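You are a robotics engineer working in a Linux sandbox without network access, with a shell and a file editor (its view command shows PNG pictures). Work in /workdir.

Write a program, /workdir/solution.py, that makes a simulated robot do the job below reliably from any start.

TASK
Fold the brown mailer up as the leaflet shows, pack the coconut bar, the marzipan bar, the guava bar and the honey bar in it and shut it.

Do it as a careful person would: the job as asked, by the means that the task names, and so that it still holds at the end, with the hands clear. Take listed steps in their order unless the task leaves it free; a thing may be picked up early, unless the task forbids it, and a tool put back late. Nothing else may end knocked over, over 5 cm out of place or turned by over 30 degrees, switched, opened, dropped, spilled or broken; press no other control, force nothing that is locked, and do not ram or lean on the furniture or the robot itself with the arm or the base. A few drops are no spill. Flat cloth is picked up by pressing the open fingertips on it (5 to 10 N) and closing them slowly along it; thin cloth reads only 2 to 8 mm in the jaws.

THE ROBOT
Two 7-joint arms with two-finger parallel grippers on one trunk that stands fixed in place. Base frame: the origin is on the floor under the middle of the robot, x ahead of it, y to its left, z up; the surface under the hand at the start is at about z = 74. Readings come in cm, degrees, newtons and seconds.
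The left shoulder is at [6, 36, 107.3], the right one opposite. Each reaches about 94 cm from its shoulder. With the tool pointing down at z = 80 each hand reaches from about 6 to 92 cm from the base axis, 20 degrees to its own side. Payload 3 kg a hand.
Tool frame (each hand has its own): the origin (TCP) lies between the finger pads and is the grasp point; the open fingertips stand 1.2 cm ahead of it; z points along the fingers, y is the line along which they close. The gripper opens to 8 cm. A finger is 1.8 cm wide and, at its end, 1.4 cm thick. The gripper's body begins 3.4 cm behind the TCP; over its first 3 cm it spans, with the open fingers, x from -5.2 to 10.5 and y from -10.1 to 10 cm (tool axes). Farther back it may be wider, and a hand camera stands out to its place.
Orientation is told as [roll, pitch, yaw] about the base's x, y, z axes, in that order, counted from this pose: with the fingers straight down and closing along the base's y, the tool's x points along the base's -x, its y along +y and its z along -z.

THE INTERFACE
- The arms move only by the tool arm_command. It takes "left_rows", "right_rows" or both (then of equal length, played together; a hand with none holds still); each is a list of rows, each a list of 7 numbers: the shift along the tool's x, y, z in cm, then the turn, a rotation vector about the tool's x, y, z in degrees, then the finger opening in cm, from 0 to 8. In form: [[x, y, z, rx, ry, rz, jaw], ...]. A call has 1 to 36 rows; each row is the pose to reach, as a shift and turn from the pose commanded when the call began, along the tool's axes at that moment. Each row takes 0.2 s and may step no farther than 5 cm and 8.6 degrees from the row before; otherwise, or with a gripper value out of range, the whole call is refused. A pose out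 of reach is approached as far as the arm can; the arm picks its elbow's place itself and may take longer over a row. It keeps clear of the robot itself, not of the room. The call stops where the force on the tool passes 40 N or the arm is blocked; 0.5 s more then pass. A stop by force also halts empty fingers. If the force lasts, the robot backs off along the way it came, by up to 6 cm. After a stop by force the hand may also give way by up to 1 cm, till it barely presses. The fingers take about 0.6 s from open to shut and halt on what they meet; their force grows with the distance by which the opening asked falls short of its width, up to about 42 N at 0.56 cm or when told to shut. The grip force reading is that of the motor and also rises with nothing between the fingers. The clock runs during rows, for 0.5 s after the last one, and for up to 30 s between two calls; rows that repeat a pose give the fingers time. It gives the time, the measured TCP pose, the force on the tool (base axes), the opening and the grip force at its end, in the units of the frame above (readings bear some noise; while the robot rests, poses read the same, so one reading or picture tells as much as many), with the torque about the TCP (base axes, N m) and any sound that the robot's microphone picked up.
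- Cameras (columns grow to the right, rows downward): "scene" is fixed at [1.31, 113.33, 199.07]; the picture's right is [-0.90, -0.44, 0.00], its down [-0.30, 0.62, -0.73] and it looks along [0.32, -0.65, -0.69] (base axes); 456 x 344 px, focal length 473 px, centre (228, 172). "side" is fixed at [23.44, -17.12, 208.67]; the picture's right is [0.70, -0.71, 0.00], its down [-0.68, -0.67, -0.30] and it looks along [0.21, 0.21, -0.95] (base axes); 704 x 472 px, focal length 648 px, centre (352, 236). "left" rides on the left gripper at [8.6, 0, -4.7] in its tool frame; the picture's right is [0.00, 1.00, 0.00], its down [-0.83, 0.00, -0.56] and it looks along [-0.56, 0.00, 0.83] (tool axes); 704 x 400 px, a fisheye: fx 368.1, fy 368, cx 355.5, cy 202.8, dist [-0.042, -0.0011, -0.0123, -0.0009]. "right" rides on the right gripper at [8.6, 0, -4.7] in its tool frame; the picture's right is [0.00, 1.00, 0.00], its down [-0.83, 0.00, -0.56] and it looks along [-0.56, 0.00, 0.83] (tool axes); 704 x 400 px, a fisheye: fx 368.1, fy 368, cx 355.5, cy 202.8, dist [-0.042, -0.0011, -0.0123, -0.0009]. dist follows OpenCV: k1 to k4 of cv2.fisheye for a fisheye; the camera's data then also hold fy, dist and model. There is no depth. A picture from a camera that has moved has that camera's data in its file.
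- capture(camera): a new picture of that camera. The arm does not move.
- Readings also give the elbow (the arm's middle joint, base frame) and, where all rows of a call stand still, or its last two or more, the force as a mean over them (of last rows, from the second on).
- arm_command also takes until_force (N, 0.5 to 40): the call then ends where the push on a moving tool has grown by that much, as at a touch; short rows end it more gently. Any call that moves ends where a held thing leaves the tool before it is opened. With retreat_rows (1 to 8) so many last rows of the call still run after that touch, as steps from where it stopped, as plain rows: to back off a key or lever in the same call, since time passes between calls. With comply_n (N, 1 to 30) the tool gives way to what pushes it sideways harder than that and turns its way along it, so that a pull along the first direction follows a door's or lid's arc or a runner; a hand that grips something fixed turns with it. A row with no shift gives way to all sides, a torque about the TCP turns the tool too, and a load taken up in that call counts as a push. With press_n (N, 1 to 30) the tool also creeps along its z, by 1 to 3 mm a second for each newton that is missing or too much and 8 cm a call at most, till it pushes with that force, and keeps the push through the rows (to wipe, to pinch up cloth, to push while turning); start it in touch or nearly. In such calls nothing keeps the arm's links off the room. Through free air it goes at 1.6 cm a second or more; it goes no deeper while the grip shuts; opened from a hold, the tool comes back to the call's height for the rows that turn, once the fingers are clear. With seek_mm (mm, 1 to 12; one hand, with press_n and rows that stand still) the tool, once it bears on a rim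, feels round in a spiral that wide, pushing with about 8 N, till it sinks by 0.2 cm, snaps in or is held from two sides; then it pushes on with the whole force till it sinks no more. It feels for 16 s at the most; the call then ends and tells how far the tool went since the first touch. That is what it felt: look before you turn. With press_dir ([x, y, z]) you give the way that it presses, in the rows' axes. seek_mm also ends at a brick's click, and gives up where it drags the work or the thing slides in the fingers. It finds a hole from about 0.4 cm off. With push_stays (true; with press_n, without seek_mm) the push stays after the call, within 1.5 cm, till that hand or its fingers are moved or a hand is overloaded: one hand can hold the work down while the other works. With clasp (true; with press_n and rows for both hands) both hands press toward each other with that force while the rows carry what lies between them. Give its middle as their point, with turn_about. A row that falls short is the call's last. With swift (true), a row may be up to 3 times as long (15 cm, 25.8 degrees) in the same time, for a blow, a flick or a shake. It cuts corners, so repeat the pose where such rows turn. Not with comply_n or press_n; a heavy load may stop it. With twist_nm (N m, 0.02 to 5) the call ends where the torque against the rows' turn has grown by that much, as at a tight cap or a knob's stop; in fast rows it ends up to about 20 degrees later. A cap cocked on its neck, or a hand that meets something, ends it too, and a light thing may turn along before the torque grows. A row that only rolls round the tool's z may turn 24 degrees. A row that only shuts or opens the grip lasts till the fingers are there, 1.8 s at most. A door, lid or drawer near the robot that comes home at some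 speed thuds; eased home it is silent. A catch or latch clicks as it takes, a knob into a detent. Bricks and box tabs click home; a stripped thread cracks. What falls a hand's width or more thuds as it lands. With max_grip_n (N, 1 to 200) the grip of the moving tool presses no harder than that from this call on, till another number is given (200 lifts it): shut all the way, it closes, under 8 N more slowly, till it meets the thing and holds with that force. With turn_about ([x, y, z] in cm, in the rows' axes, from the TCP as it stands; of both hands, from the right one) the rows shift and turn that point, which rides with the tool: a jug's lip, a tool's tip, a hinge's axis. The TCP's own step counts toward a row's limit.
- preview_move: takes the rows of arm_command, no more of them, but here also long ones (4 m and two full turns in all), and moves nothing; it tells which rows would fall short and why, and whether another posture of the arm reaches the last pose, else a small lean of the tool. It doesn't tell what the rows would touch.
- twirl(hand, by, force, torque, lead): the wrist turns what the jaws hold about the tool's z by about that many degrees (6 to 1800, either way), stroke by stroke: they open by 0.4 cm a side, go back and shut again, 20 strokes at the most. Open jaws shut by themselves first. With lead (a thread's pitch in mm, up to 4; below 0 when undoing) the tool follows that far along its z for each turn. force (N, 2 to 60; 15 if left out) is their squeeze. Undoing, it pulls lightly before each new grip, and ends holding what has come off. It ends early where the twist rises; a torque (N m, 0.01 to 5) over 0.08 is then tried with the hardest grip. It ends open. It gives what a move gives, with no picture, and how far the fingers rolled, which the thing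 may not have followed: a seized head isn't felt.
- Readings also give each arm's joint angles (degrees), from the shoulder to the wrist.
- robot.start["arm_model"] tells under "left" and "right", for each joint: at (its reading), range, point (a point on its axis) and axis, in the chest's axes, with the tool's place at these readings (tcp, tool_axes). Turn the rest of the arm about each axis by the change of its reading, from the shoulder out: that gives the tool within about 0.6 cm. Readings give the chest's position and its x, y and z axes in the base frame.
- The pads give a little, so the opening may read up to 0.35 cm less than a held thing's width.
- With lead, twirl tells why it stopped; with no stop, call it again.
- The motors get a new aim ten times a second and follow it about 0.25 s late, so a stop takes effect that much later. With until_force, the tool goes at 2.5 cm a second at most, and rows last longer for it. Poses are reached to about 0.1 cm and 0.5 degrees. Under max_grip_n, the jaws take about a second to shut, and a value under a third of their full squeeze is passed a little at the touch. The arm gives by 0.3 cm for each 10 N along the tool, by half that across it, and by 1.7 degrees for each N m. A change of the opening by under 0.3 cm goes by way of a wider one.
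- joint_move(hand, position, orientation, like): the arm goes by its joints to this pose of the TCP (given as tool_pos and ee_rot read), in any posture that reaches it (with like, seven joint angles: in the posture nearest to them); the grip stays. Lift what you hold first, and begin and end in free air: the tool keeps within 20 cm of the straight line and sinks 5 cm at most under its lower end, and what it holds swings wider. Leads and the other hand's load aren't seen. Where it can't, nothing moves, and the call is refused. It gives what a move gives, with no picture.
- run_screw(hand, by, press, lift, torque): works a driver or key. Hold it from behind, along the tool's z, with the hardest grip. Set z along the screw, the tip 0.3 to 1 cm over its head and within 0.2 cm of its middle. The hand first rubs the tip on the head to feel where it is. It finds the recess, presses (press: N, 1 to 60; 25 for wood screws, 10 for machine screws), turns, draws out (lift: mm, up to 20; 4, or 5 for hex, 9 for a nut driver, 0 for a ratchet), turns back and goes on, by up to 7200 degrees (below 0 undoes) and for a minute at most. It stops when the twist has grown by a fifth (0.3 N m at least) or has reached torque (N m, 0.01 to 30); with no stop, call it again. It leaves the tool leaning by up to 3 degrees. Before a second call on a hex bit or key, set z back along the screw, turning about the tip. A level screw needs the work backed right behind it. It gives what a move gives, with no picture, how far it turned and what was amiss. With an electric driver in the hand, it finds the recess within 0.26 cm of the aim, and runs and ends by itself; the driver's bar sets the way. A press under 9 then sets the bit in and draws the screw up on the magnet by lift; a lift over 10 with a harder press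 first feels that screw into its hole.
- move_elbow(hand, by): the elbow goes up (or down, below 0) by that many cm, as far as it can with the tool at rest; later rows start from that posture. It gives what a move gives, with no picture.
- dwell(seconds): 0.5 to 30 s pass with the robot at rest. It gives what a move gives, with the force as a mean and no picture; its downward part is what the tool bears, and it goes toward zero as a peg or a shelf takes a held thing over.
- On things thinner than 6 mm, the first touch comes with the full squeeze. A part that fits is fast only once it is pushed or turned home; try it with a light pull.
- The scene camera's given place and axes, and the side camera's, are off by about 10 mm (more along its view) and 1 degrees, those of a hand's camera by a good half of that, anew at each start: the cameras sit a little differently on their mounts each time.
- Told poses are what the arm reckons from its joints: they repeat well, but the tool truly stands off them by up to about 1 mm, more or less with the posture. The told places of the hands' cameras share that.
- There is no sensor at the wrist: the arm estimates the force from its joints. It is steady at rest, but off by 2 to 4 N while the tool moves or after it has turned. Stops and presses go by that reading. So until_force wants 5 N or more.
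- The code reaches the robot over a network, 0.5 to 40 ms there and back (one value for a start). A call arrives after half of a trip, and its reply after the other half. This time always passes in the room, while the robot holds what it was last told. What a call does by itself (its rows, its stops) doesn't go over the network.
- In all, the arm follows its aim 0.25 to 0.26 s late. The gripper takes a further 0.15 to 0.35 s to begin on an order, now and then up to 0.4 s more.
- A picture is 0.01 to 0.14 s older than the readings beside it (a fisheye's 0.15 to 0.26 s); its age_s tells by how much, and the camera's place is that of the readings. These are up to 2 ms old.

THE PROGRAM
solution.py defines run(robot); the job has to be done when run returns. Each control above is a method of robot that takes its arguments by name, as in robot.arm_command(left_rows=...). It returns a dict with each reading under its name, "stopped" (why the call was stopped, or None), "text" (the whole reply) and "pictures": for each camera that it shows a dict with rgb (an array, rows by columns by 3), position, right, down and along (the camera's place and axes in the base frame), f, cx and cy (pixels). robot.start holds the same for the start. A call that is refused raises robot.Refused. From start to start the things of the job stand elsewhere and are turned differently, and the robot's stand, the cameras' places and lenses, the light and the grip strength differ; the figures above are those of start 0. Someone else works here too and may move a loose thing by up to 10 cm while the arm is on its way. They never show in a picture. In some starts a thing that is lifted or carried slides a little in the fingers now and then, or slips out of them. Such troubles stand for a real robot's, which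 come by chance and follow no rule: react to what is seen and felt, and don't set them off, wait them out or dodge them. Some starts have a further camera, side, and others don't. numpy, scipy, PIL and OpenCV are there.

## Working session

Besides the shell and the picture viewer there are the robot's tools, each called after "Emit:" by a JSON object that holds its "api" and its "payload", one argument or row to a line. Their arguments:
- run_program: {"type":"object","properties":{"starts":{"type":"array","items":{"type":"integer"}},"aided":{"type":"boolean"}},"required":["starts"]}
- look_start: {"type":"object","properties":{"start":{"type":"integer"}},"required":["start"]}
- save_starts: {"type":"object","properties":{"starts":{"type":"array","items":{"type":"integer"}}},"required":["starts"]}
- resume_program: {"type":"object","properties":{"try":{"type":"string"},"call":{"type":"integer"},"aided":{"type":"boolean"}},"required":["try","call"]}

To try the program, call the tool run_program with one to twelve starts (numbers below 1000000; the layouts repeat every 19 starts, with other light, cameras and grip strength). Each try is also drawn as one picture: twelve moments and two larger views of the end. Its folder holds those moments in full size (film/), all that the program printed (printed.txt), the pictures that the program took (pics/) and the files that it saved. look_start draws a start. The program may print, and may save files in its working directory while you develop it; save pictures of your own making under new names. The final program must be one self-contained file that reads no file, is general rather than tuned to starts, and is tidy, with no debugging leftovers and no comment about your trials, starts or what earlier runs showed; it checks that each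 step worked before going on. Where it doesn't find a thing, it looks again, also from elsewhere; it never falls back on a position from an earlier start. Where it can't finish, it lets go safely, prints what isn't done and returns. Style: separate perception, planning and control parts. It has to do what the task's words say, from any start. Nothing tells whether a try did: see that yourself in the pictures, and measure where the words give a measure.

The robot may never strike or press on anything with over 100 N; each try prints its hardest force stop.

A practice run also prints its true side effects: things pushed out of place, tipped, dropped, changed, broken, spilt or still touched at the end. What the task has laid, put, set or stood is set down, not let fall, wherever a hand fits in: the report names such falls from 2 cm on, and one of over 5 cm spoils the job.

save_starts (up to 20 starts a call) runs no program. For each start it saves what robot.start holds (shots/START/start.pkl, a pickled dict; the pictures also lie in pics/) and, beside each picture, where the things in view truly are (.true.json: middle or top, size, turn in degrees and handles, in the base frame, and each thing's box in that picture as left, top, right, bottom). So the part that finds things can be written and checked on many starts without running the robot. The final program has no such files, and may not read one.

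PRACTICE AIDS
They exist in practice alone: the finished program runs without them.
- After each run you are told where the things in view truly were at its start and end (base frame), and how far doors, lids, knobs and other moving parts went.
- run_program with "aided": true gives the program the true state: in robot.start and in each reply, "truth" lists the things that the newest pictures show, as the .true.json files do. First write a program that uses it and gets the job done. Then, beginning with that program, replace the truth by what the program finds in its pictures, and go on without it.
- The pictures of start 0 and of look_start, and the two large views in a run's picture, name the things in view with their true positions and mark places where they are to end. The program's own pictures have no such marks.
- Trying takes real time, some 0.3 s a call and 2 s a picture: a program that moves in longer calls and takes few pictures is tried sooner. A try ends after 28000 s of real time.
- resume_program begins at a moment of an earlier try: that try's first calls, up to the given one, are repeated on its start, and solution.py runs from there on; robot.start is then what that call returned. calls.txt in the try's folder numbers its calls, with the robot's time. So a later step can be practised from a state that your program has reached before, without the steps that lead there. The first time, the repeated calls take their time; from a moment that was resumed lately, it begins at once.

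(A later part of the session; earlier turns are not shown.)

View /workdir/v/a.png

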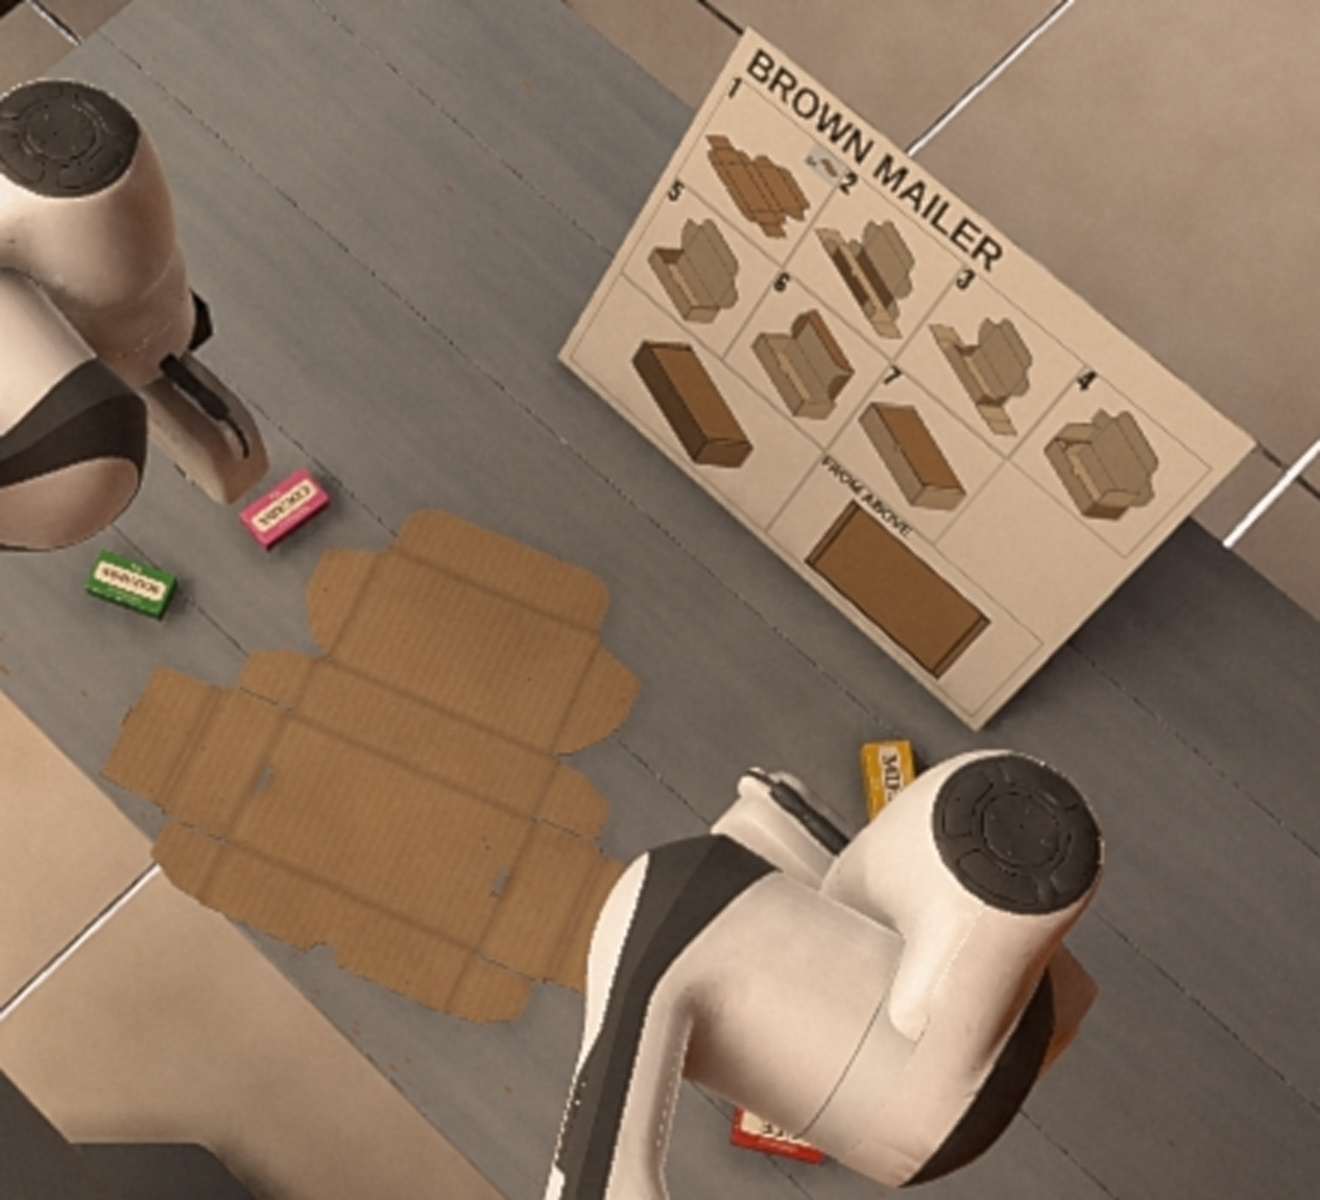

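View /workdir/v/b.png

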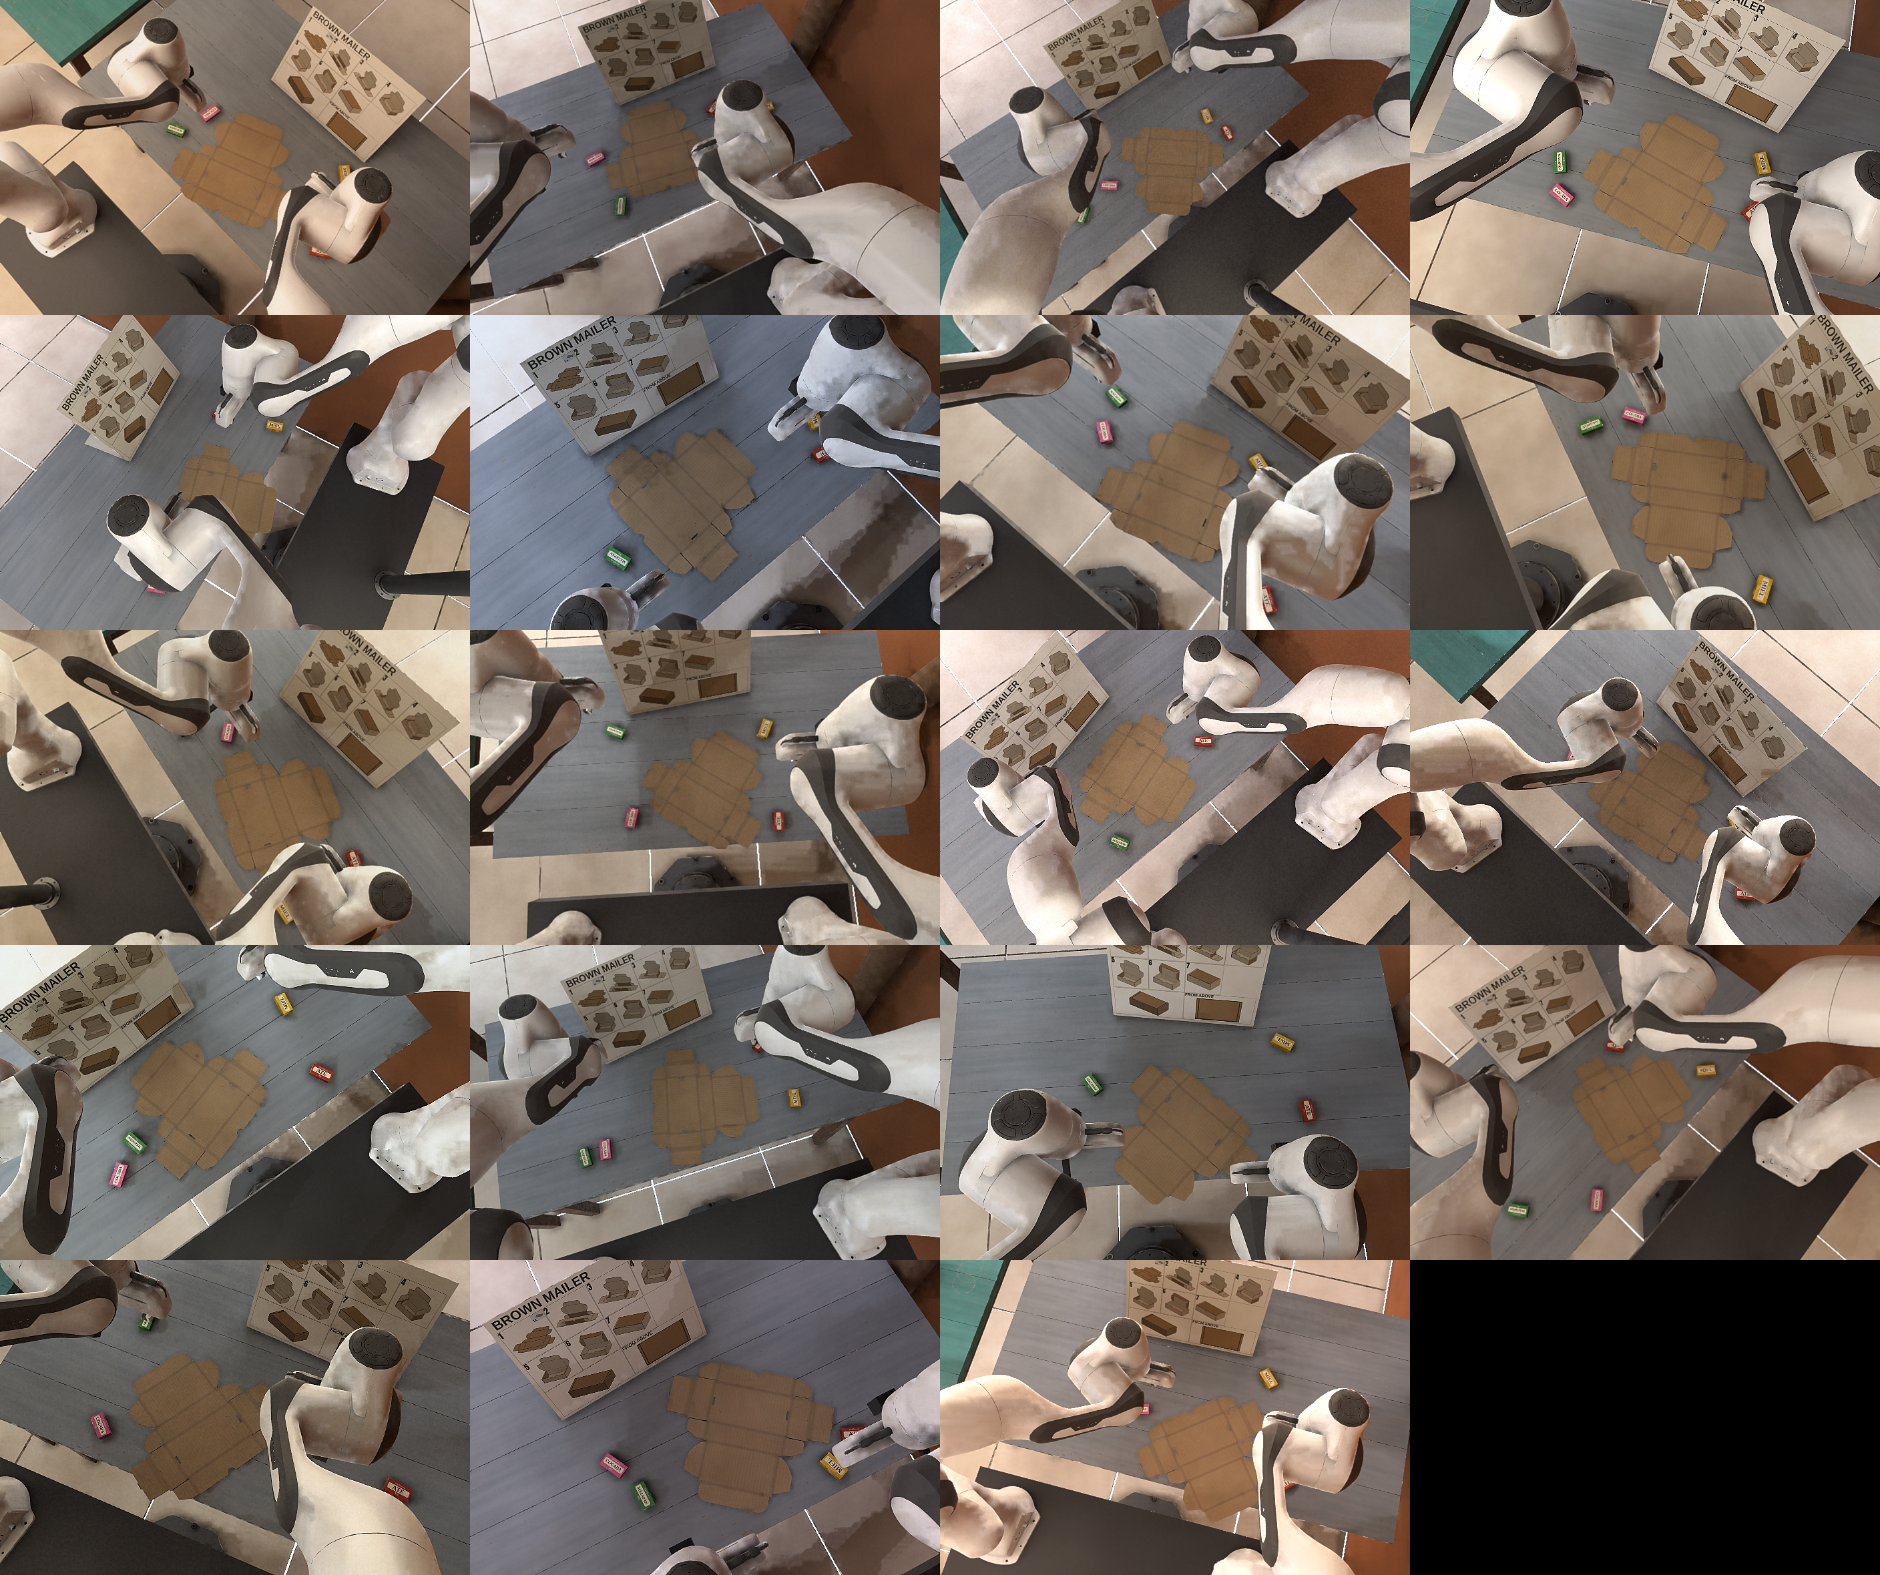

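```bash
mkdir -p /workdir/dev && cd /workdir && cat > dev/lib0.py <<'EOF'
import numpy as np, cv2, json, pickle
from scipy.spatial.transform import Rotation as Rot, Slerp
R0 = np.diag([-1., 1., -1.])
def rpy2R(rpy): return Rot.from_euler('xyz', rpy, degrees=True).as_matrix() @ R0
def R2rpy(R): return Rot.from_matrix(R @ R0.T).as_euler('xyz', degrees=True)
def rot(axis, deg):
    a = np.array(axis, float); return Rot.from_rotvec(a / np.linalg.norm(a) * np.radians(deg)).as_matrix()
def V(*a): return np.array(a, float)
H = ('left', 'right')
class Bot:
    def __init__(s, robot):
        s.r = robot; s.last = robot.start; s.cmd = {}; s.n = 0
        for h in H: s.sync(h, True)
    def meas(s, h): return V(*s.last[h + '_tool_pos']), rpy2R(s.last[h + '_ee_rot'])
    def sync(s, h, jaw=False):
        p, R = s.meas(h)
        s.cmd[h] = (p, R, float(np.clip(s.last[h + '_gripper_width'], 0, 8)) if jaw else s.cmd[h][2])
    def play(s, paths, **kw):
        n = len(next(iter(paths.values())))
        for i in range(0, n, 36):
            a = {}
            for h, path in paths.items():
                p0, Q, _ = s.cmd[h]
                a[h + '_rows'] = [[*map(float, Q.T @ (p - p0)), *map(float, Rot.from_matrix(Q.T @ R).as_rotvec(degrees=True)), float(j)] for p, R, j in path[i:i + 36]]
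            s.last = s.r.arm_command(**a, **kw); s.n += 1
            for h, path in paths.items():
                s.cmd[h] = path[i:i + 36][-1]
                if s.last['stopped'] or 'press_n' in kw or 'comply_n' in kw: s.sync(h)
            if s.last['stopped']:
                print('STOP', s.n, s.last['stopped']); break
        return s.last
    def go(s, left=None, right=None, v=4., w=8., hold=0, **kw):
        tg = {h: (t if isinstance(t, list) else [t]) for h, t in zip(H, (left, right)) if t is not None}
        paths = {h: [] for h in tg}; cur = {h: s.cmd[h] for h in tg}
        for k in range(len(next(iter(tg.values())))):
            nx = {}; n = 1
            for h in tg:
                t = tuple(tg[h][k]) + (None,) * 3
                nx[h] = tuple(cur[h][i] if t[i] is None else t[i] for i in range(3))
                n = max(n, int(np.ceil(np.linalg.norm(nx[h][0] - cur[h][0]) / v)), int(np.ceil(np.degrees(Rot.from_matrix(cur[h][1].T @ nx[h][1]).magnitude()) / w)))
            for h in tg:
                a, b = cur[h], nx[h]; rv = Rot.from_matrix(a[1].T @ b[1]).as_rotvec()
                for i in range(1, n + 1):
                    f = i / n
                    paths[h].append((a[0] + (b[0] - a[0]) * f, a[1] @ Rot.from_rotvec(rv * f).as_matrix(), a[2] + (b[2] - a[2]) * f))
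            cur = nx
        for h in tg: paths[h] += [paths[h][-1]] * hold
        return s.play(paths, **kw)
EOF
cat > dev/e1.py <<'EOF'
def run(robot):
    b = Bot(robot)
    print([k for k in robot.start]); print(json.dumps(robot.start.get('truth')))
    print([m for m in dir(robot) if not m.startswith('_')])
    r = b.go(left=(V(45,40,105),), right=(V(52,-2,105), rpy2R([0,-10,0])))
    print(r['text']); print([k for k in r], list(r['pictures']))
    print(json.dumps(r.get('truth')))
    r = robot.capture(camera='right'); print(r['text'], [k for k in r])
    r = b.go(right=(V(57,8,97), rpy2R([0,34,20])))
    r = robot.capture(camera='right'); print(json.dumps(r.get('truth')))
    r = b.go(right=(V(53,0,84), rpy2R([0,34,20])))
    r = robot.capture(camera='right')
    r = b.go(right=(V(67,7,84), rpy2R([0,34,20])))
    r = robot.capture(camera='right')
    r = b.go(right=(V(45,-30,105), rpy2R([0,0,0])))
    r = robot.capture(camera='side'); print(json.dumps(r.get('truth')))
    r = robot.preview_move(right_rows=[[0,0,5,0,0,0,8],[0,0,5,0,80,0,8],[-70,0,5,0,0,0,8]]); print(r)
EOF
cat dev/lib0.py dev/e1.py > solution.py
```

```text
(no output)
```

Emit:
{"api": "run_program", "payload": {
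  "starts": [0],
  "aided": true
}}

```text
start 0: the program ran to its end; ended at 11 s after 11 calls; force stops 0; side effects: none; picture: runs/002_start0/film.png
truly, at the start (base frame, cm): brown mailer middle [46.9, 6.9, 74.1], turned -70.0 degrees; coconut bar middle [59.1, 29.3, 74.8], turned 174.0 degrees; brown mailer inside top [47.3, 7.1, 74.3], turned -70.0 degrees; marzipan bar middle [47.0, 33.0, 74.8], turned 114.0 degrees; guava bar middle [51.0, -27.0, 74.8], turned 122.0 degrees; honey bar middle [74.7, -16.6, 74.8], turned -131.0 degrees; brown mailer left back ear middle [49.8, 20.5, 74.1], turned to 0.0 degrees (shut 90.0, open 0.0); brown mailer left lid wing middle [57.5, 22.0, 74.1], turned to 0.0 degrees (shut 90.0, open 0.0); brown mailer left inner wall middle [40.7, 23.6, 74.1], turned to 0.0 degrees (shut 90.0, open 0.0); brown mailer left wall top middle [41.6, 21.1, 74.1], turned to 0.0 degrees (shut 90.0, open 0.0); brown mailer left outer wall middle [42.6, 18.5, 74.1], turned to -0.0 degrees (shut 90.0, open 0.0); brown mailer right inner wall middle [53.1, -9.7, 74.1], turned to 0.0 degrees (shut 90.0, open 0.0); brown mailer right wall top middle [52.2, -7.2, 74.1], turned to 0.0 degrees (shut 90.0, open 0.0); brown mailer left front ear middle [35.8, 15.3, 74.1], turned to -0.0 degrees (shut 90.0, open 0.0); brown mailer back wall middle [54.0, 9.6, 74.1], turned to -0.0 degrees (shut 90.0, open 0.0); brown mailer lid middle [61.0, 12.2, 74.1], turned to -0.0 degrees (shut 90.0, open 0.0)
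truly, at the end (base frame, cm): brown mailer middle [46.9, 6.9, 74.1], turned -70.0 degrees; coconut bar middle [59.1, 29.3, 74.8], turned 174.0 degrees; brown mailer inside top [47.3, 7.1, 74.3], turned -70.0 degrees; marzipan bar middle [47.0, 33.0, 74.8], turned 114.0 degrees; guava bar middle [51.0, -27.0, 74.8], turned 122.0 degrees; honey bar middle [74.7, -16.6, 74.8], turned -131.0 degrees; brown mailer left inner wall middle [40.7, 23.6, 74.1], turned to 0.0 degrees (shut 90.0, open 0.0); brown mailer left wall top middle [41.6, 21.1, 74.1], turned to 0.0 degrees (shut 90.0, open 0.0); brown mailer left back ear middle [49.8, 20.5, 74.1], turned to 0.0 degrees (shut 90.0, open 0.0); brown mailer left outer wall middle [42.6, 18.5, 74.1], turned to -0.0 degrees (shut 90.0, open 0.0); brown mailer left lid wing middle [57.5, 22.0, 74.1], turned to 0.0 degrees (shut 90.0, open 0.0); brown mailer left front ear middle [35.8, 15.3, 74.1], turned to -0.0 degrees (shut 90.0, open 0.0); brown mailer right front ear middle [44.0, -6.6, 74.1], turned to -0.0 degrees (shut 90.0, open 0.0); brown mailer right inner wall middle [53.1, -9.7, 74.1], turned to 0.0 degrees (shut 90.0, open 0.0); brown mailer right wall top middle [52.2, -7.2, 74.1], turned to 0.0 degrees (shut 90.0, open 0.0); brown mailer right outer wall middle [51.2, -4.6, 74.1], turned to -0.0 degrees (shut 90.0, open 0.0)
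truly, parts that move: brown mailer left back ear turns from 90 (shut) to 0 (open) degrees: 0 at the start, 0 to 0 on the way, 0 at the end; brown mailer left lid wing turns from 90 (shut) to 0 (open) degrees: 0 at the start, 0 to 0 on the way, 0 at the end; brown mailer left inner wall turns from 90 (shut) to 0 (open) degrees: 0 at the start, 0 to 0 on the way, 0 at the end; brown mailer left wall top turns from 90 (shut) to 0 (open) degrees: 0 at the start, 0 to 0 on the way, 0 at the end; brown mailer left outer wall turns from 90 (shut) to 0 (open) degrees: -0 at the start, -0 to -0 on the way, -0 at the end; brown mailer right inner wall turns from 90 (shut) to 0 (open) degrees: 0 at the start, 0 to 0 on the way, 0 at the end; brown mailer right wall top turns from 90 (shut) to 0 (open) degrees: 0 at the start, 0 to 0 on the way, 0 at the end; brown mailer left front ear turns from 90 (shut) to 0 (open) degrees: -0 at the start, -0 to -0 on the way, -0 at the end
], 'size': [15.2, 7.6], 'yaw': -70.0}, {'name': 'marzipan bar', 'centre': [47.0, 33.0, 74.8], 'size': [6.0, 3.2, 1.7], 'yaw': 114.0, 'tilt': 0, 'foot_top_z': [74.0, 75.7]}, {'name': 'guava bar', 'centre': [51.0, -27.0, 74.8], 'size': [6.0, 3.2, 1.7], 'yaw': 122.0, 'tilt': 0, 'foot_top_z': [74.0, 75.7]}, {'name': 'honey bar', 'centre': [74.7, -16.6, 74.8], 'size': [6.0, 3.2, 1.7], 'yaw': -131.0, 'tilt': 0, 'foot_top_z': [74.0, 75.7]}, {'name': 'brown mailer left inner wall', 'centre': [40.7, 23.6, 74.1], 'handles': [[40.1, 25.1, 74.1]], 'moves': 'turns', 'axis': [0.94, 0.35, 0.0], 'pivot': [41.5, 21.4, 74.1], 'now': 0.0, 'shut_open': [90.0, 0.0]}, {'name': 'brown mailer left wall top', 'centre': [41.6, 21.1, 74.1], 'moves': 'turns', 'axis': [0.94, 0.35, 0.0], 'pivot': [41.8, 20.7, 74.1], 'now': 0.0, 'shut_open':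 [90.0, 0.0]}, {'name': 'brown mailer left back ear', 'centre': [49.8, 20.5, 74.1], 'handles': [[48.8, 22.0, 74.1]], 'moves': 'turns', 'axis': [0.94, 0.35, 0.0], 'pivot': [50.8, 18.5, 74.1], 'now': 0.0, 'shut_open': [90.0, 0.0]}, {'name': 'brown mailer left outer wall', 'centre': [42.6, 18.5, 74.1], 'moves': 'turns', 'axis': [0.94, 0.35, 0.0], 'pivot': [43.5, 16.2, 74.1], 'now': -0.0, 'shut_open': [90.0, 0.0]}, {'name': 'brown mailer left lid wing', 'centre': [57.5, 22.0, 74.1], 'handles': [[58.0, 23.8, 74.1]], 'moves': 'turns', 'axis': [0.94, 0.35, 0.0], 'pivot': [57.8, 20.3, 74.1], 'now': 0.0, 'shut_open': [90.0, 0.0]}, {'name': 'brown mailer left front ear', 'centre': [35.8, 15.3, 74.1], 'handles': [[35.6, 17.1, 74.1]], 'moves': 'turns', 'axis': [0.94, 0.35, 0.0], 'pivot': [36.4, 13.2, 74.1], 'now': -0.0, 'shut_open': [90.0, 0.0]}, {'name': 'brown mailer right front ear', 'centre': [44.0, -6.6, 74.1], 'handles': [[45.0, -8.1, 74.1]], 'moves': 'turns', 'axis': [-0.94, -0.35, 0.0], 'pivot': [43.0, -4.6, 74.1], 'now': -0.0, 'shut_open': [90.0, 0.0]}, {'name': 'brown mailer right inner wall', 'centre': [53.1, -9.7, 74.1], 'handles': [[53.7, -11.3, 74.1]], 'moves': 'turns', 'axis': [-0.94, -0.35, 0.0], 'pivot': [52.3, -7.5, 74.1], 'now': 0.0, 'shut_open': [90.0, 0.0]}, {'name': 'brown mailer right wall top', 'centre': [52.2, -7.2, 74.1], 'moves': 'turns', 'axis': [-0.94, -0.35, 0.0], 'pivot': [52.0, -6.9, 74.1], 'now': 0.0, 'shut_open': [90.0, 0.0]}, {'name': 'brown mailer right outer wall', 'centre': [51.2, -4.6, 74.1], 'moves': 'turns', 'axis': [-0.94, -0.35, 0.0], 'pivot': [50.3, -2.3, 74.1], 'now': -0.0, 'shut_open': [90.0, 0.0]}], 'pictures': {}}
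```

```bash
cd /workdir && ls runs runs/002_start0 runs/002_start0/*/; cut -c1-600 runs/002_start0/printed.txt; cut -c1-200 runs/002_start0/calls.txt
```

```text
runs:
002_start0

runs/002_start0:
calls.txt
film
film.png
pics
printed.txt
solution.py

runs/002_start0/film/:
00_0s.png
01_0s.png
02_6s.png
03_6s.png
04_6s.png
05_6s.png
06_11s.png
07_11s.png
08_11s.png
09_11s.png
10_11s.png
11_11s.png

runs/002_start0/pics/:
000_left.json
000_left.png
000_right.json
000_right.png
000_scene.json
000_scene.png
000_side.json
000_side.png
002_right.json
002_right.png
004_right.json
004_right.png
007_right.json
007_right.png
009_right.json
009_right.png
011_side.json
011_side.png
['stopped', 'text', 'clock', 'left_tool_pos', 'left_ee_rot', 'left_force', 'left_moment', 'left_gripper_width', 'left_finger_force', 'left_joint angles', 'left_elbow', 'right_tool_pos', 'right_ee_rot', 'right_force', 'right_moment', 'right_gripper_width', 'right_finger_force', 'right_joint angles', 'right_elbow', 'chest position', 'chest axes', 'truth', 'pictures', 'arm_model']
[{"name": "brown mailer", "centre": [46.9, 6.9, 74.1], "size": [19.6, 10.3, 0.3], "yaw": -70.0, "tilt": 0, "foot_top_z": [74.0, 74.3]}, {"name": "coconut bar", "centre": [59.1, 29.3, 74.8], "size": [6.0, 3.2, 1.7], "yaw": 174.0, "tilt": 0, "foot_top_z": [74.0, 75.7]}, {"name": "brown mailer inside", "top": [47.3, 7.1, 74.3], "size": [15.2, 7.6], "yaw": -70.0}, {"name": "marzipan bar", "centre": [47.0, 33.0, 74.8], "size": [6.0, 3.2, 1.7], "yaw": 114.0, "tilt": 0, "foot_top_z": [74.0, 75.7]}, {"name": "guava bar", "centre": [51.0, -27.0, 74.8], "size": [6.0, 3.2, 1.7], "yaw": 122.0, "tilt": 0, 
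['Refused', 'start']
clock: 1.6
left_tool_pos: [44.95, 39.99, 105.07]
left_ee_rot: [-0.1, -0.1, -0.1]
left_force: [0.2, -0.8, 0.2]
left_moment: [0.19, -0.09, -0.18]
left_gripper_width: 8.01
left_finger_force: 0.1
left_joint angles: [-2.4, -26.2, -3.4, 148.5, -1.7, 57.6, -4.6]
left_elbow: [-0.6, 36.21, 139.31]
right_tool_pos: [51.93, -1.98, 104.9]
right_ee_rot: [-0.4, -9.9, -0.2]
right_force: [-2.3, -1.4, 1.4]
right_moment: [0.23, -0.36, 0.19]
right_gripper_width: 8.01
right_finger_force: 0.1
right_joint angles: [20.2, 1.8, 17.9, 121.8, -9.2, 49.2, 43.9]
right_elbow: [13.4, -30.6, 138.6]
left joints allow a turn about the tool's z of: [250.0, -170.0]
right joints allow a turn about the tool's z of: [70.0, -250.0]
chest position: [-0.0, -0.04, 107.31]
chest axes: [[1.0, 0.0, 0.0], [0.0, 1.0, 0.0004], [0.0, -0.0004, 1.0]]
['stopped', 'text', 'clock', 'left_tool_pos', 'left_ee_rot', 'left_force', 'left_moment', 'left_gripper_width', 'left_finger_force', 'left_joint angles', 'left_elbow', 'right_tool_pos', 'right_ee_rot', 'right_force', 'right_moment', 'right_gripper_width', 'right_finger_force', 'right_joint angles', 'right_elbow', "left joints allow a turn about the tool's z of", "right joints allow a turn about the tool's z of", 'chest position', 'chest axes', 'truth', 'pictures'] []
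[{"name": "brown mailer", "centre": [46.9, 6.9, 74.1], "size": [19.6, 10.3, 0.3], "yaw": -70.0, "tilt": 0, "foot_top_z": [74.0, 74.3]}, {"name": "coconut bar", "centre": [59.1, 29.3, 74.8], "size": [6.0, 3.2, 1.7], "yaw": 174.0, "tilt": 0, "foot_top_z": [74.0, 75.7]}, {"name": "brown mailer inside", "top": [47.3, 7.1, 74.3], "size": [15.2, 7.6], "yaw": -70.0}, {"name": "marzipan bar", "centre": [47.0, 33.0, 74.8], "size": [6.0, 3.2, 1.7], "yaw": 114.0, "tilt": 0, "foot_top_z": [74.0, 75.7]}, {"name": "guava bar", "centre": [51.0, -27.0, 74.8], "size": [6.0, 3.2, 1.7], "yaw": 122.0, "tilt": 0, 
taken ['stopped', 'text', 'taken', 'truth', 'pictures']
[{"name": "brown mailer", "centre": [46.9, 6.9, 74.1], "size": [19.6, 10.3, 0.3], "yaw": -70.0, "tilt": 0, "foot_top_z": [74.0, 74.3]}, {"name": "coconut bar", "centre": [59.1, 29.3, 74.8], "size": [6.0, 3.2, 1.7], "yaw": 174.0, "tilt": 0, "foot_top_z": [74.0, 75.7]}, {"name": "brown mailer inside", "top": [47.3, 7.1, 74.3], "size": [15.2, 7.6], "yaw": -70.0}, {"name": "marzipan bar", "centre": [47.0, 33.0, 74.8], "size": [6.0, 3.2, 1.7], "yaw": 114.0, "tilt": 0, "foot_top_z": [74.0, 75.7]}, {"name": "guava bar", "centre": [51.0, -27.0, 74.8], "size": [6.0, 3.2, 1.7], "yaw": 122.0, "tilt": 0, 
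[{"name": "brown mailer", "centre": [46.9, 6.9, 74.1], "size": [19.6, 10.3, 0.3], "yaw": -70.0, "tilt": 0, "foot_top_z": [74.0, 74.3]}, {"name": "coconut bar", "centre": [59.1, 29.3, 74.8], "size": [6.0, 3.2, 1.7], "yaw": 174.0, "tilt": 0, "foot_top_z": [74.0, 75.7]}, {"name": "brown mailer inside", "top": [47.3, 7.1, 74.3], "size": [15.2, 7.6], "yaw": -70.0}, {"name": "marzipan bar", "centre": [47.0, 33.0, 74.8], "size": [6.0, 3.2, 1.7], "yaw": 114.0, "tilt": 0, "foot_top_z": [74.0, 75.7]}, {"name": "guava bar", "centre": [51.0, -27.0, 74.8], "size": [6.0, 3.2, 1.7], "yaw": 122.0, "tilt": 0, 
{'stopped': None, 'text': 'right hand would fall short: row 3 (row 3: the arm is stretched; short by 41.8 cm and 48.0 degrees; no clear posture reaches the last pose from here)', 'right hand would fall short': 'row 3 (row 3: the arm is stretched; short by 41.8 cm and 48.0 degrees; no clear posture reaches the last pose from here)', 'truth': [{'name': 'brown mailer', 'centre': [46.9, 6.9, 74.1], 'size': [19.6, 10.3, 0.3], 'yaw': -70.0, 'tilt': 0, 'foot_top_z': [74.0, 74.3]}, {'name': 'coconut bar', 'centre': [59.1, 29.3, 74.8], 'size': [6.0, 3.2, 1.7], 'yaw': 174.0, 'tilt': 0, 'foot_top_z': [74
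1 1.6 s arm_command
2 1.6 s capture
3 4.0 s arm_command
4 4.0 s capture
5 5.6 s arm_command
6 5.7 s capture
7 7.1 s arm_command
8 7.2 s capture
9 10.6 s arm_command
10 10.7 s capture
11 10.7 s preview_move
```

View /workdir/runs/002_start0/film.png

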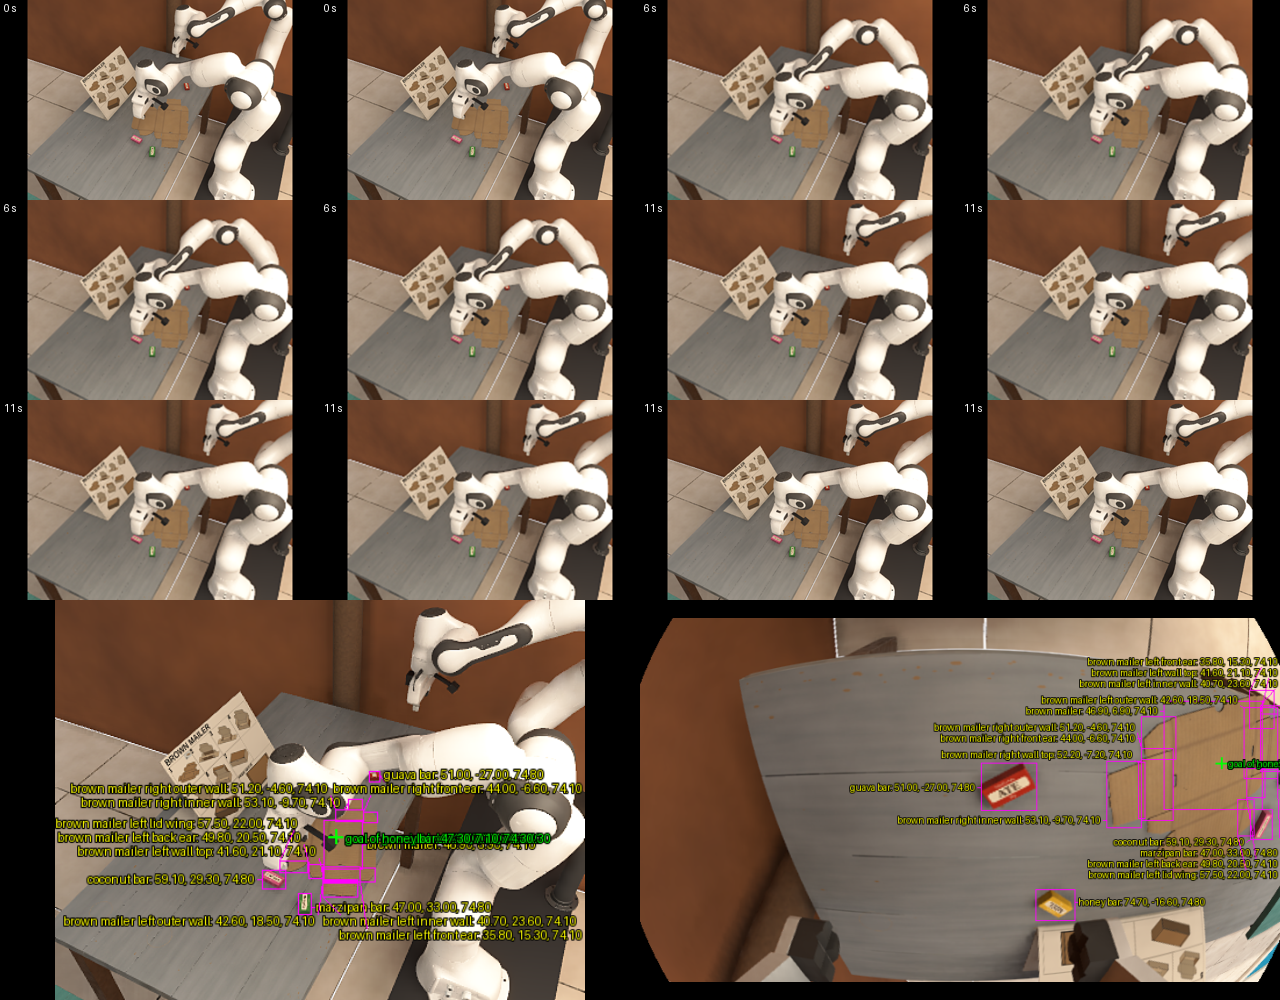

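```bash
cd /workdir && cat > dev/mont.py <<'EOF'
#!/usr/bin/env python3
# usage: mont.py out cols width files...   (hand camera pictures are turned by 180 deg)
import sys,cv2,numpy as np,os
out,cols,w=sys.argv[1],int(sys.argv[2]),int(sys.argv[3]); ims=[]
for f in sys.argv[4:]:
    im=cv2.imread(f)
    if f.endswith(('_left.png','_right.png')): im=im[::-1,::-1]
    im=cv2.resize(im,(w,int(im.shape[0]*w/im.shape[1])),interpolation=cv2.INTER_AREA if w<im.shape[1] else cv2.INTER_CUBIC)
    cv2.putText(im,os.path.basename(f)[:-4],(5,16),0,.5,(0,255,255),1); ims.append(im)
h=max(i.shape[0] for i in ims); ims=[np.pad(i,((0,h-i.shape[0]),(0,0),(0,0))) for i in ims]
while len(ims)%cols: ims.append(ims[0]*0)
cv2.imwrite(out,np.vstack([np.hstack(ims[i:i+cols]) for i in range(0,len(ims),cols)]))
EOF
chmod +x dev/mont.py; dev/mont.py v/a.png 2 800 runs/002_start0/pics/00[2-9]_right.png
```

```text
(no output)
```

View /workdir/v/a.png

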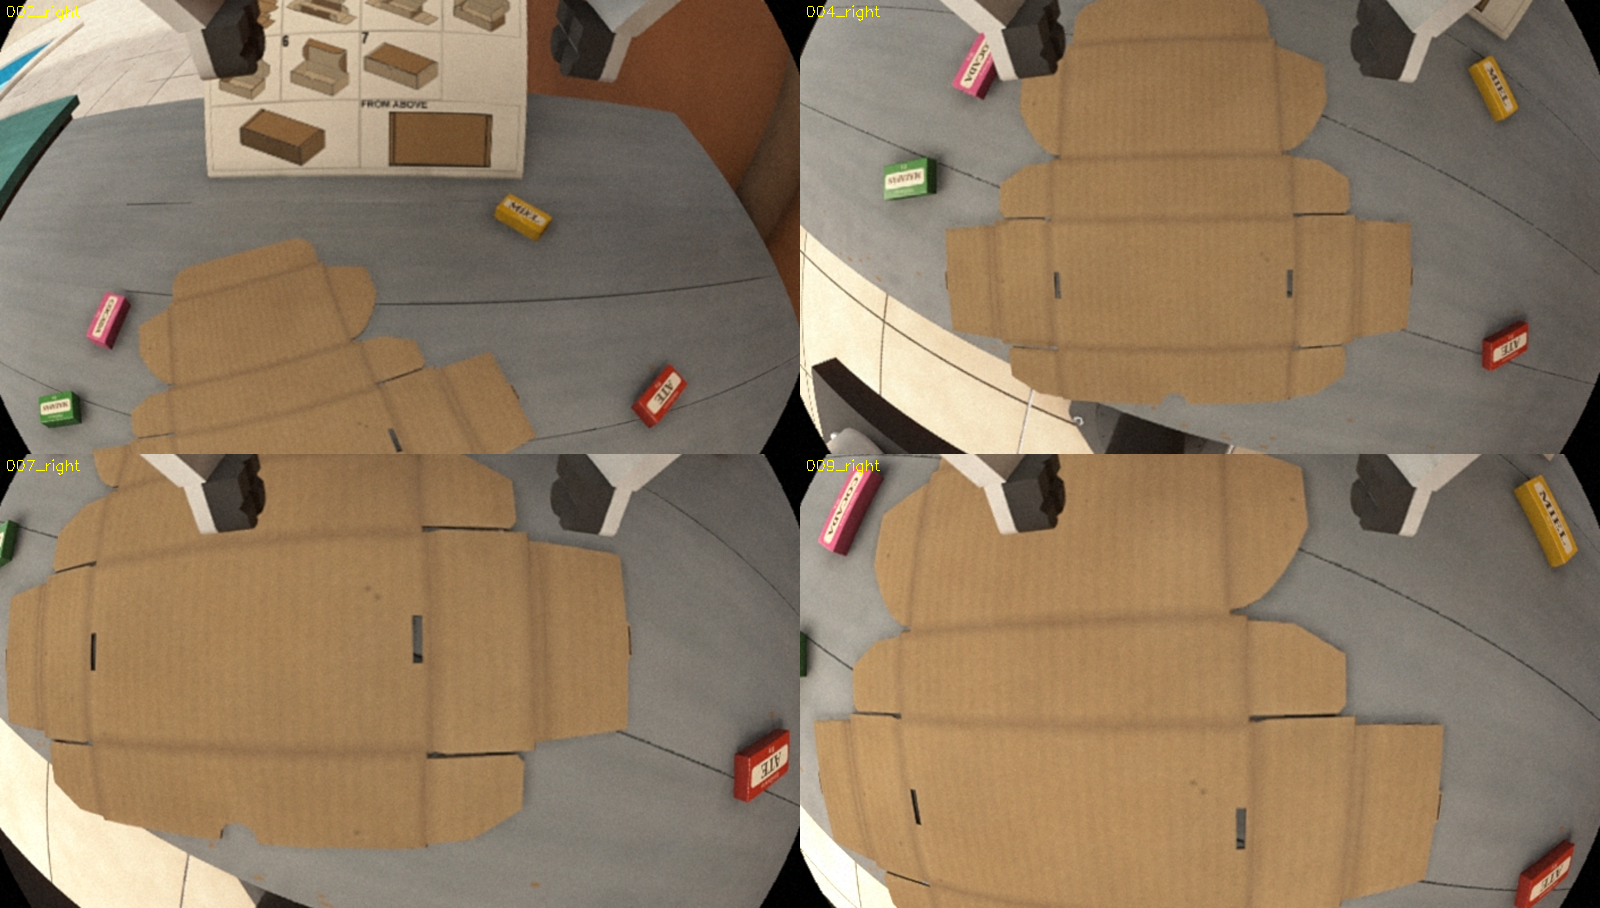

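```bash
cd /workdir && cat >> dev/lib0.py <<'EOF'
def project(cam, P):
    d = np.asarray(P, float) - np.asarray(cam['position'])
    x, y, z = d @ np.asarray(cam['right']), d @ np.asarray(cam['down']), d @ np.asarray(cam['along'])
    if cam.get('model') == 'fisheye':
        r = np.hypot(x, y) + 1e-12; t = np.arctan2(r, z); k = cam['dist']
        s = t * (1 + k[0] * t**2 + k[1] * t**4 + k[2] * t**6 + k[3] * t**8) / r
    else: s = 1 / z
    return np.stack([cam['cx'] + cam['f'] * x * s, cam['cy'] + cam.get('fy', cam['f']) * y * s], -1)
CAM_P = V(8.6, 0, -4.7); CAM_R = np.array([[0, 1, 0], [-.827, 0, -.562], [-.562, 0, .827]]).T
def campose(eye, at, down):
    a = at - eye; a /= np.linalg.norm(a); d = down - a * (down @ a); d /= np.linalg.norm(d)
    R = Rot.from_matrix(np.array([np.cross(d, a), d, a]).T @ CAM_R.T).as_matrix()
    return eye - R @ CAM_P, R
EOF
cat > dev/e2.py <<'EOF'
def run(robot):
    b = Bot(robot)
    b.go(right=(V(45,-40,105),), left=campose(V(58,10,112),V(86,5,88),V(0,0,1)))
    robot.capture(camera='left')
    b.go(left=(V(57,10,100), rpy2R([0,34,20])))
    robot.capture(camera='left')
    b.go(left=(V(65,14,100), rpy2R([0,34,20])))
    robot.capture(camera='left')
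    b.go(left=campose(V(50,22,98),V(50,-10,100),V(0,0,1)))
    r=b.go(right=(V(50,-6,98),rpy2R([0,0,0]),0))
    print(r['text'])
    robot.capture(camera='left')
    r=b.go(right=(V(50,-6,98),rpy2R([0,0,90]),0))
    robot.capture(camera='left')
    r=b.go(right=(V(50,2,98),rpy2R([0,0,90]),4))
    print(r['text'])
    robot.capture(camera='left')
    r=b.go(right=(V(50,10,100),rpy2R([0,0,90]),4))
    print(r['text'])
    robot.capture(camera='left')
EOF
cat dev/lib0.py dev/e2.py > solution.py; python3 -c "
import pickle
for i in range(19):
    s=pickle.load(open(f'shots/{i}/start.pkl','rb'))
    print(i,[(c,p['rgb'].shape[:2],p['f'],p.get('model')) for c,p in s['pictures'].items()], s['pictures']['scene']['position'],s['pictures']['side']['position'])
"
```

```text
0 [('scene', (344, 456), 472.6, None), ('right', (400, 704), 368.1, 'fisheye'), ('left', (400, 704), 368.1, 'fisheye'), ('side', (472, 704), 648.4, None)] [  1.31 113.33 199.07] [ 23.44 -17.12 208.67]
1 [('scene', (344, 456), 385.7, None), ('right', (400, 704), 368.1, 'fisheye'), ('left', (400, 704), 368.1, 'fisheye'), ('side', (472, 704), 425.7, None)] [122.12 -57.64 137.85] [ 24.35 -13.99 171.35]
2 [('scene', (344, 456), 472.6, None), ('right', (400, 704), 368.1, 'fisheye'), ('left', (400, 704), 368.1, 'fisheye'), ('side', (472, 704), 390.6, None)] [113.25  25.35 189.59] [ 16.87   9.48 173.18]
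3 [('scene', (344, 456), 435.7, None), ('right', (400, 704), 368.1, 'fisheye'), ('left', (400, 704), 368.1, 'fisheye'), ('side', (472, 704), 557.3, None)] [ 63.52  59.31 146.3 ] [ 40.05  -8.98 174.24]
4 [('scene', (344, 456), 378.5, None), ('right', (400, 704), 368.1, 'fisheye'), ('left', (400, 704), 368.1, 'fisheye'), ('side', (472, 704), 466.4, None)] [115.78 -11.41 159.57] [ 25.72  26.09 180.35]
5 [('scene', (344, 456), 378.4, None), ('right', (400, 704), 368.1, 'fisheye'), ('left', (400, 704), 368.1, 'fisheye'), ('side', (472, 704), 610.8, None)] [ 90.48 -67.89 143.85] [ 45.72  10.39 176.77]
6 [('scene', (344, 456), 398.4, None), ('right', (400, 704), 368.1, 'fisheye'), ('left', (400, 704), 368.1, 'fisheye'), ('side', (472, 704), 567.5, None)] [100.    38.23 146.48] [ 32.95 -11.9  172.19]
7 [('scene', (344, 456), 472.6, None), ('right', (400, 704), 368.1, 'fisheye'), ('left', (400, 704), 368.1, 'fisheye'), ('side', (472, 704), 619.4, None)] [146.56  48.12 161.57] [ 42.95 -20.33 178.26]
8 [('scene', (344, 456), 425.2, None), ('right', (400, 704), 368.1, 'fisheye'), ('left', (400, 704), 368.1, 'fisheye'), ('side', (472, 704), 539.7, None)] [ 21.34  63.64 137.66] [ 31.34 -25.48 180.98]
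9 [('scene', (344, 456), 397.6, None), ('right', (400, 704), 368.1, 'fisheye'), ('left', (400, 704), 368.1, 'fisheye'), ('side', (472, 704), 456.1, None)] [ 41.85 -71.63 135.85] [ 33.23  -6.2  171.79]
10 [('scene', (344, 456), 425.9, None), ('right', (400, 704), 368.1, 'fisheye'), ('left', (400, 704), 368.1, 'fisheye'), ('side', (472, 704), 648.4, None)] [ 10.29  75.02 137.18] [ 13.88  19.12 214.65]
11 [('scene', (344, 456), 427.0, None), ('right', (400, 704), 368.1, 'fisheye'), ('left', (400, 704), 368.1, 'fisheye'), ('side', (472, 704), 648.4, None)] [ 14.03  52.29 144.73] [ 37.4   -7.04 211.19]
12 [('scene', (344, 456), 418.6, None), ('right', (400, 704), 368.1, 'fisheye'), ('left', (400, 704), 368.1, 'fisheye'), ('side', (472, 704), 537.3, None)] [ 96.78   6.28 158.08] [ 23.66   6.09 174.79]
13 [('scene', (344, 456), 425.4, None), ('right', (400, 704), 368.1, 'fisheye'), ('left', (400, 704), 368.1, 'fisheye'), ('side', (472, 704), 502.2, None)] [117.94 -29.84 146.98] [ 10.87   3.92 177.36]
14 [('scene', (344, 456), 382.8, None), ('right', (400, 704), 368.1, 'fisheye'), ('left', (400, 704), 368.1, 'fisheye'), ('side', (472, 704), 544.2, None)] [ 29.99 -81.29 139.82] [ 37.98 -15.39 173.07]
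15 [('scene', (344, 456), 371.3, None), ('right', (400, 704), 368.1, 'fisheye'), ('left', (400, 704), 368.1, 'fisheye'), ('side', (472, 704), 507.0, None)] [ 15.45 -74.04 139.39] [ 24.05   4.28 179.46]
16 [('scene', (344, 456), 390.7, None), ('right', (400, 704), 368.1, 'fisheye'), ('left', (400, 704), 368.1, 'fisheye'), ('side', (472, 704), 648.4, None)] [106.31  -6.74 156.17] [ 16.83 -20.6  177.56]
17 [('scene', (344, 456), 313.8, None), ('right', (400, 704), 368.1, 'fisheye'), ('left', (400, 704), 368.1, 'fisheye'), ('side', (472, 704), 648.4, None)] [ 96.35  24.22 157.09] [ 45.52  -0.73 177.07]
18 [('scene', (344, 456), 412.5, None), ('right', (400, 704), 368.1, 'fisheye'), ('left', (400, 704), 368.1, 'fisheye'), ('side', (472, 704), 648.4, None)] [ 13.82  51.13 134.16] [ 17.38 -13.2  205.85]
```

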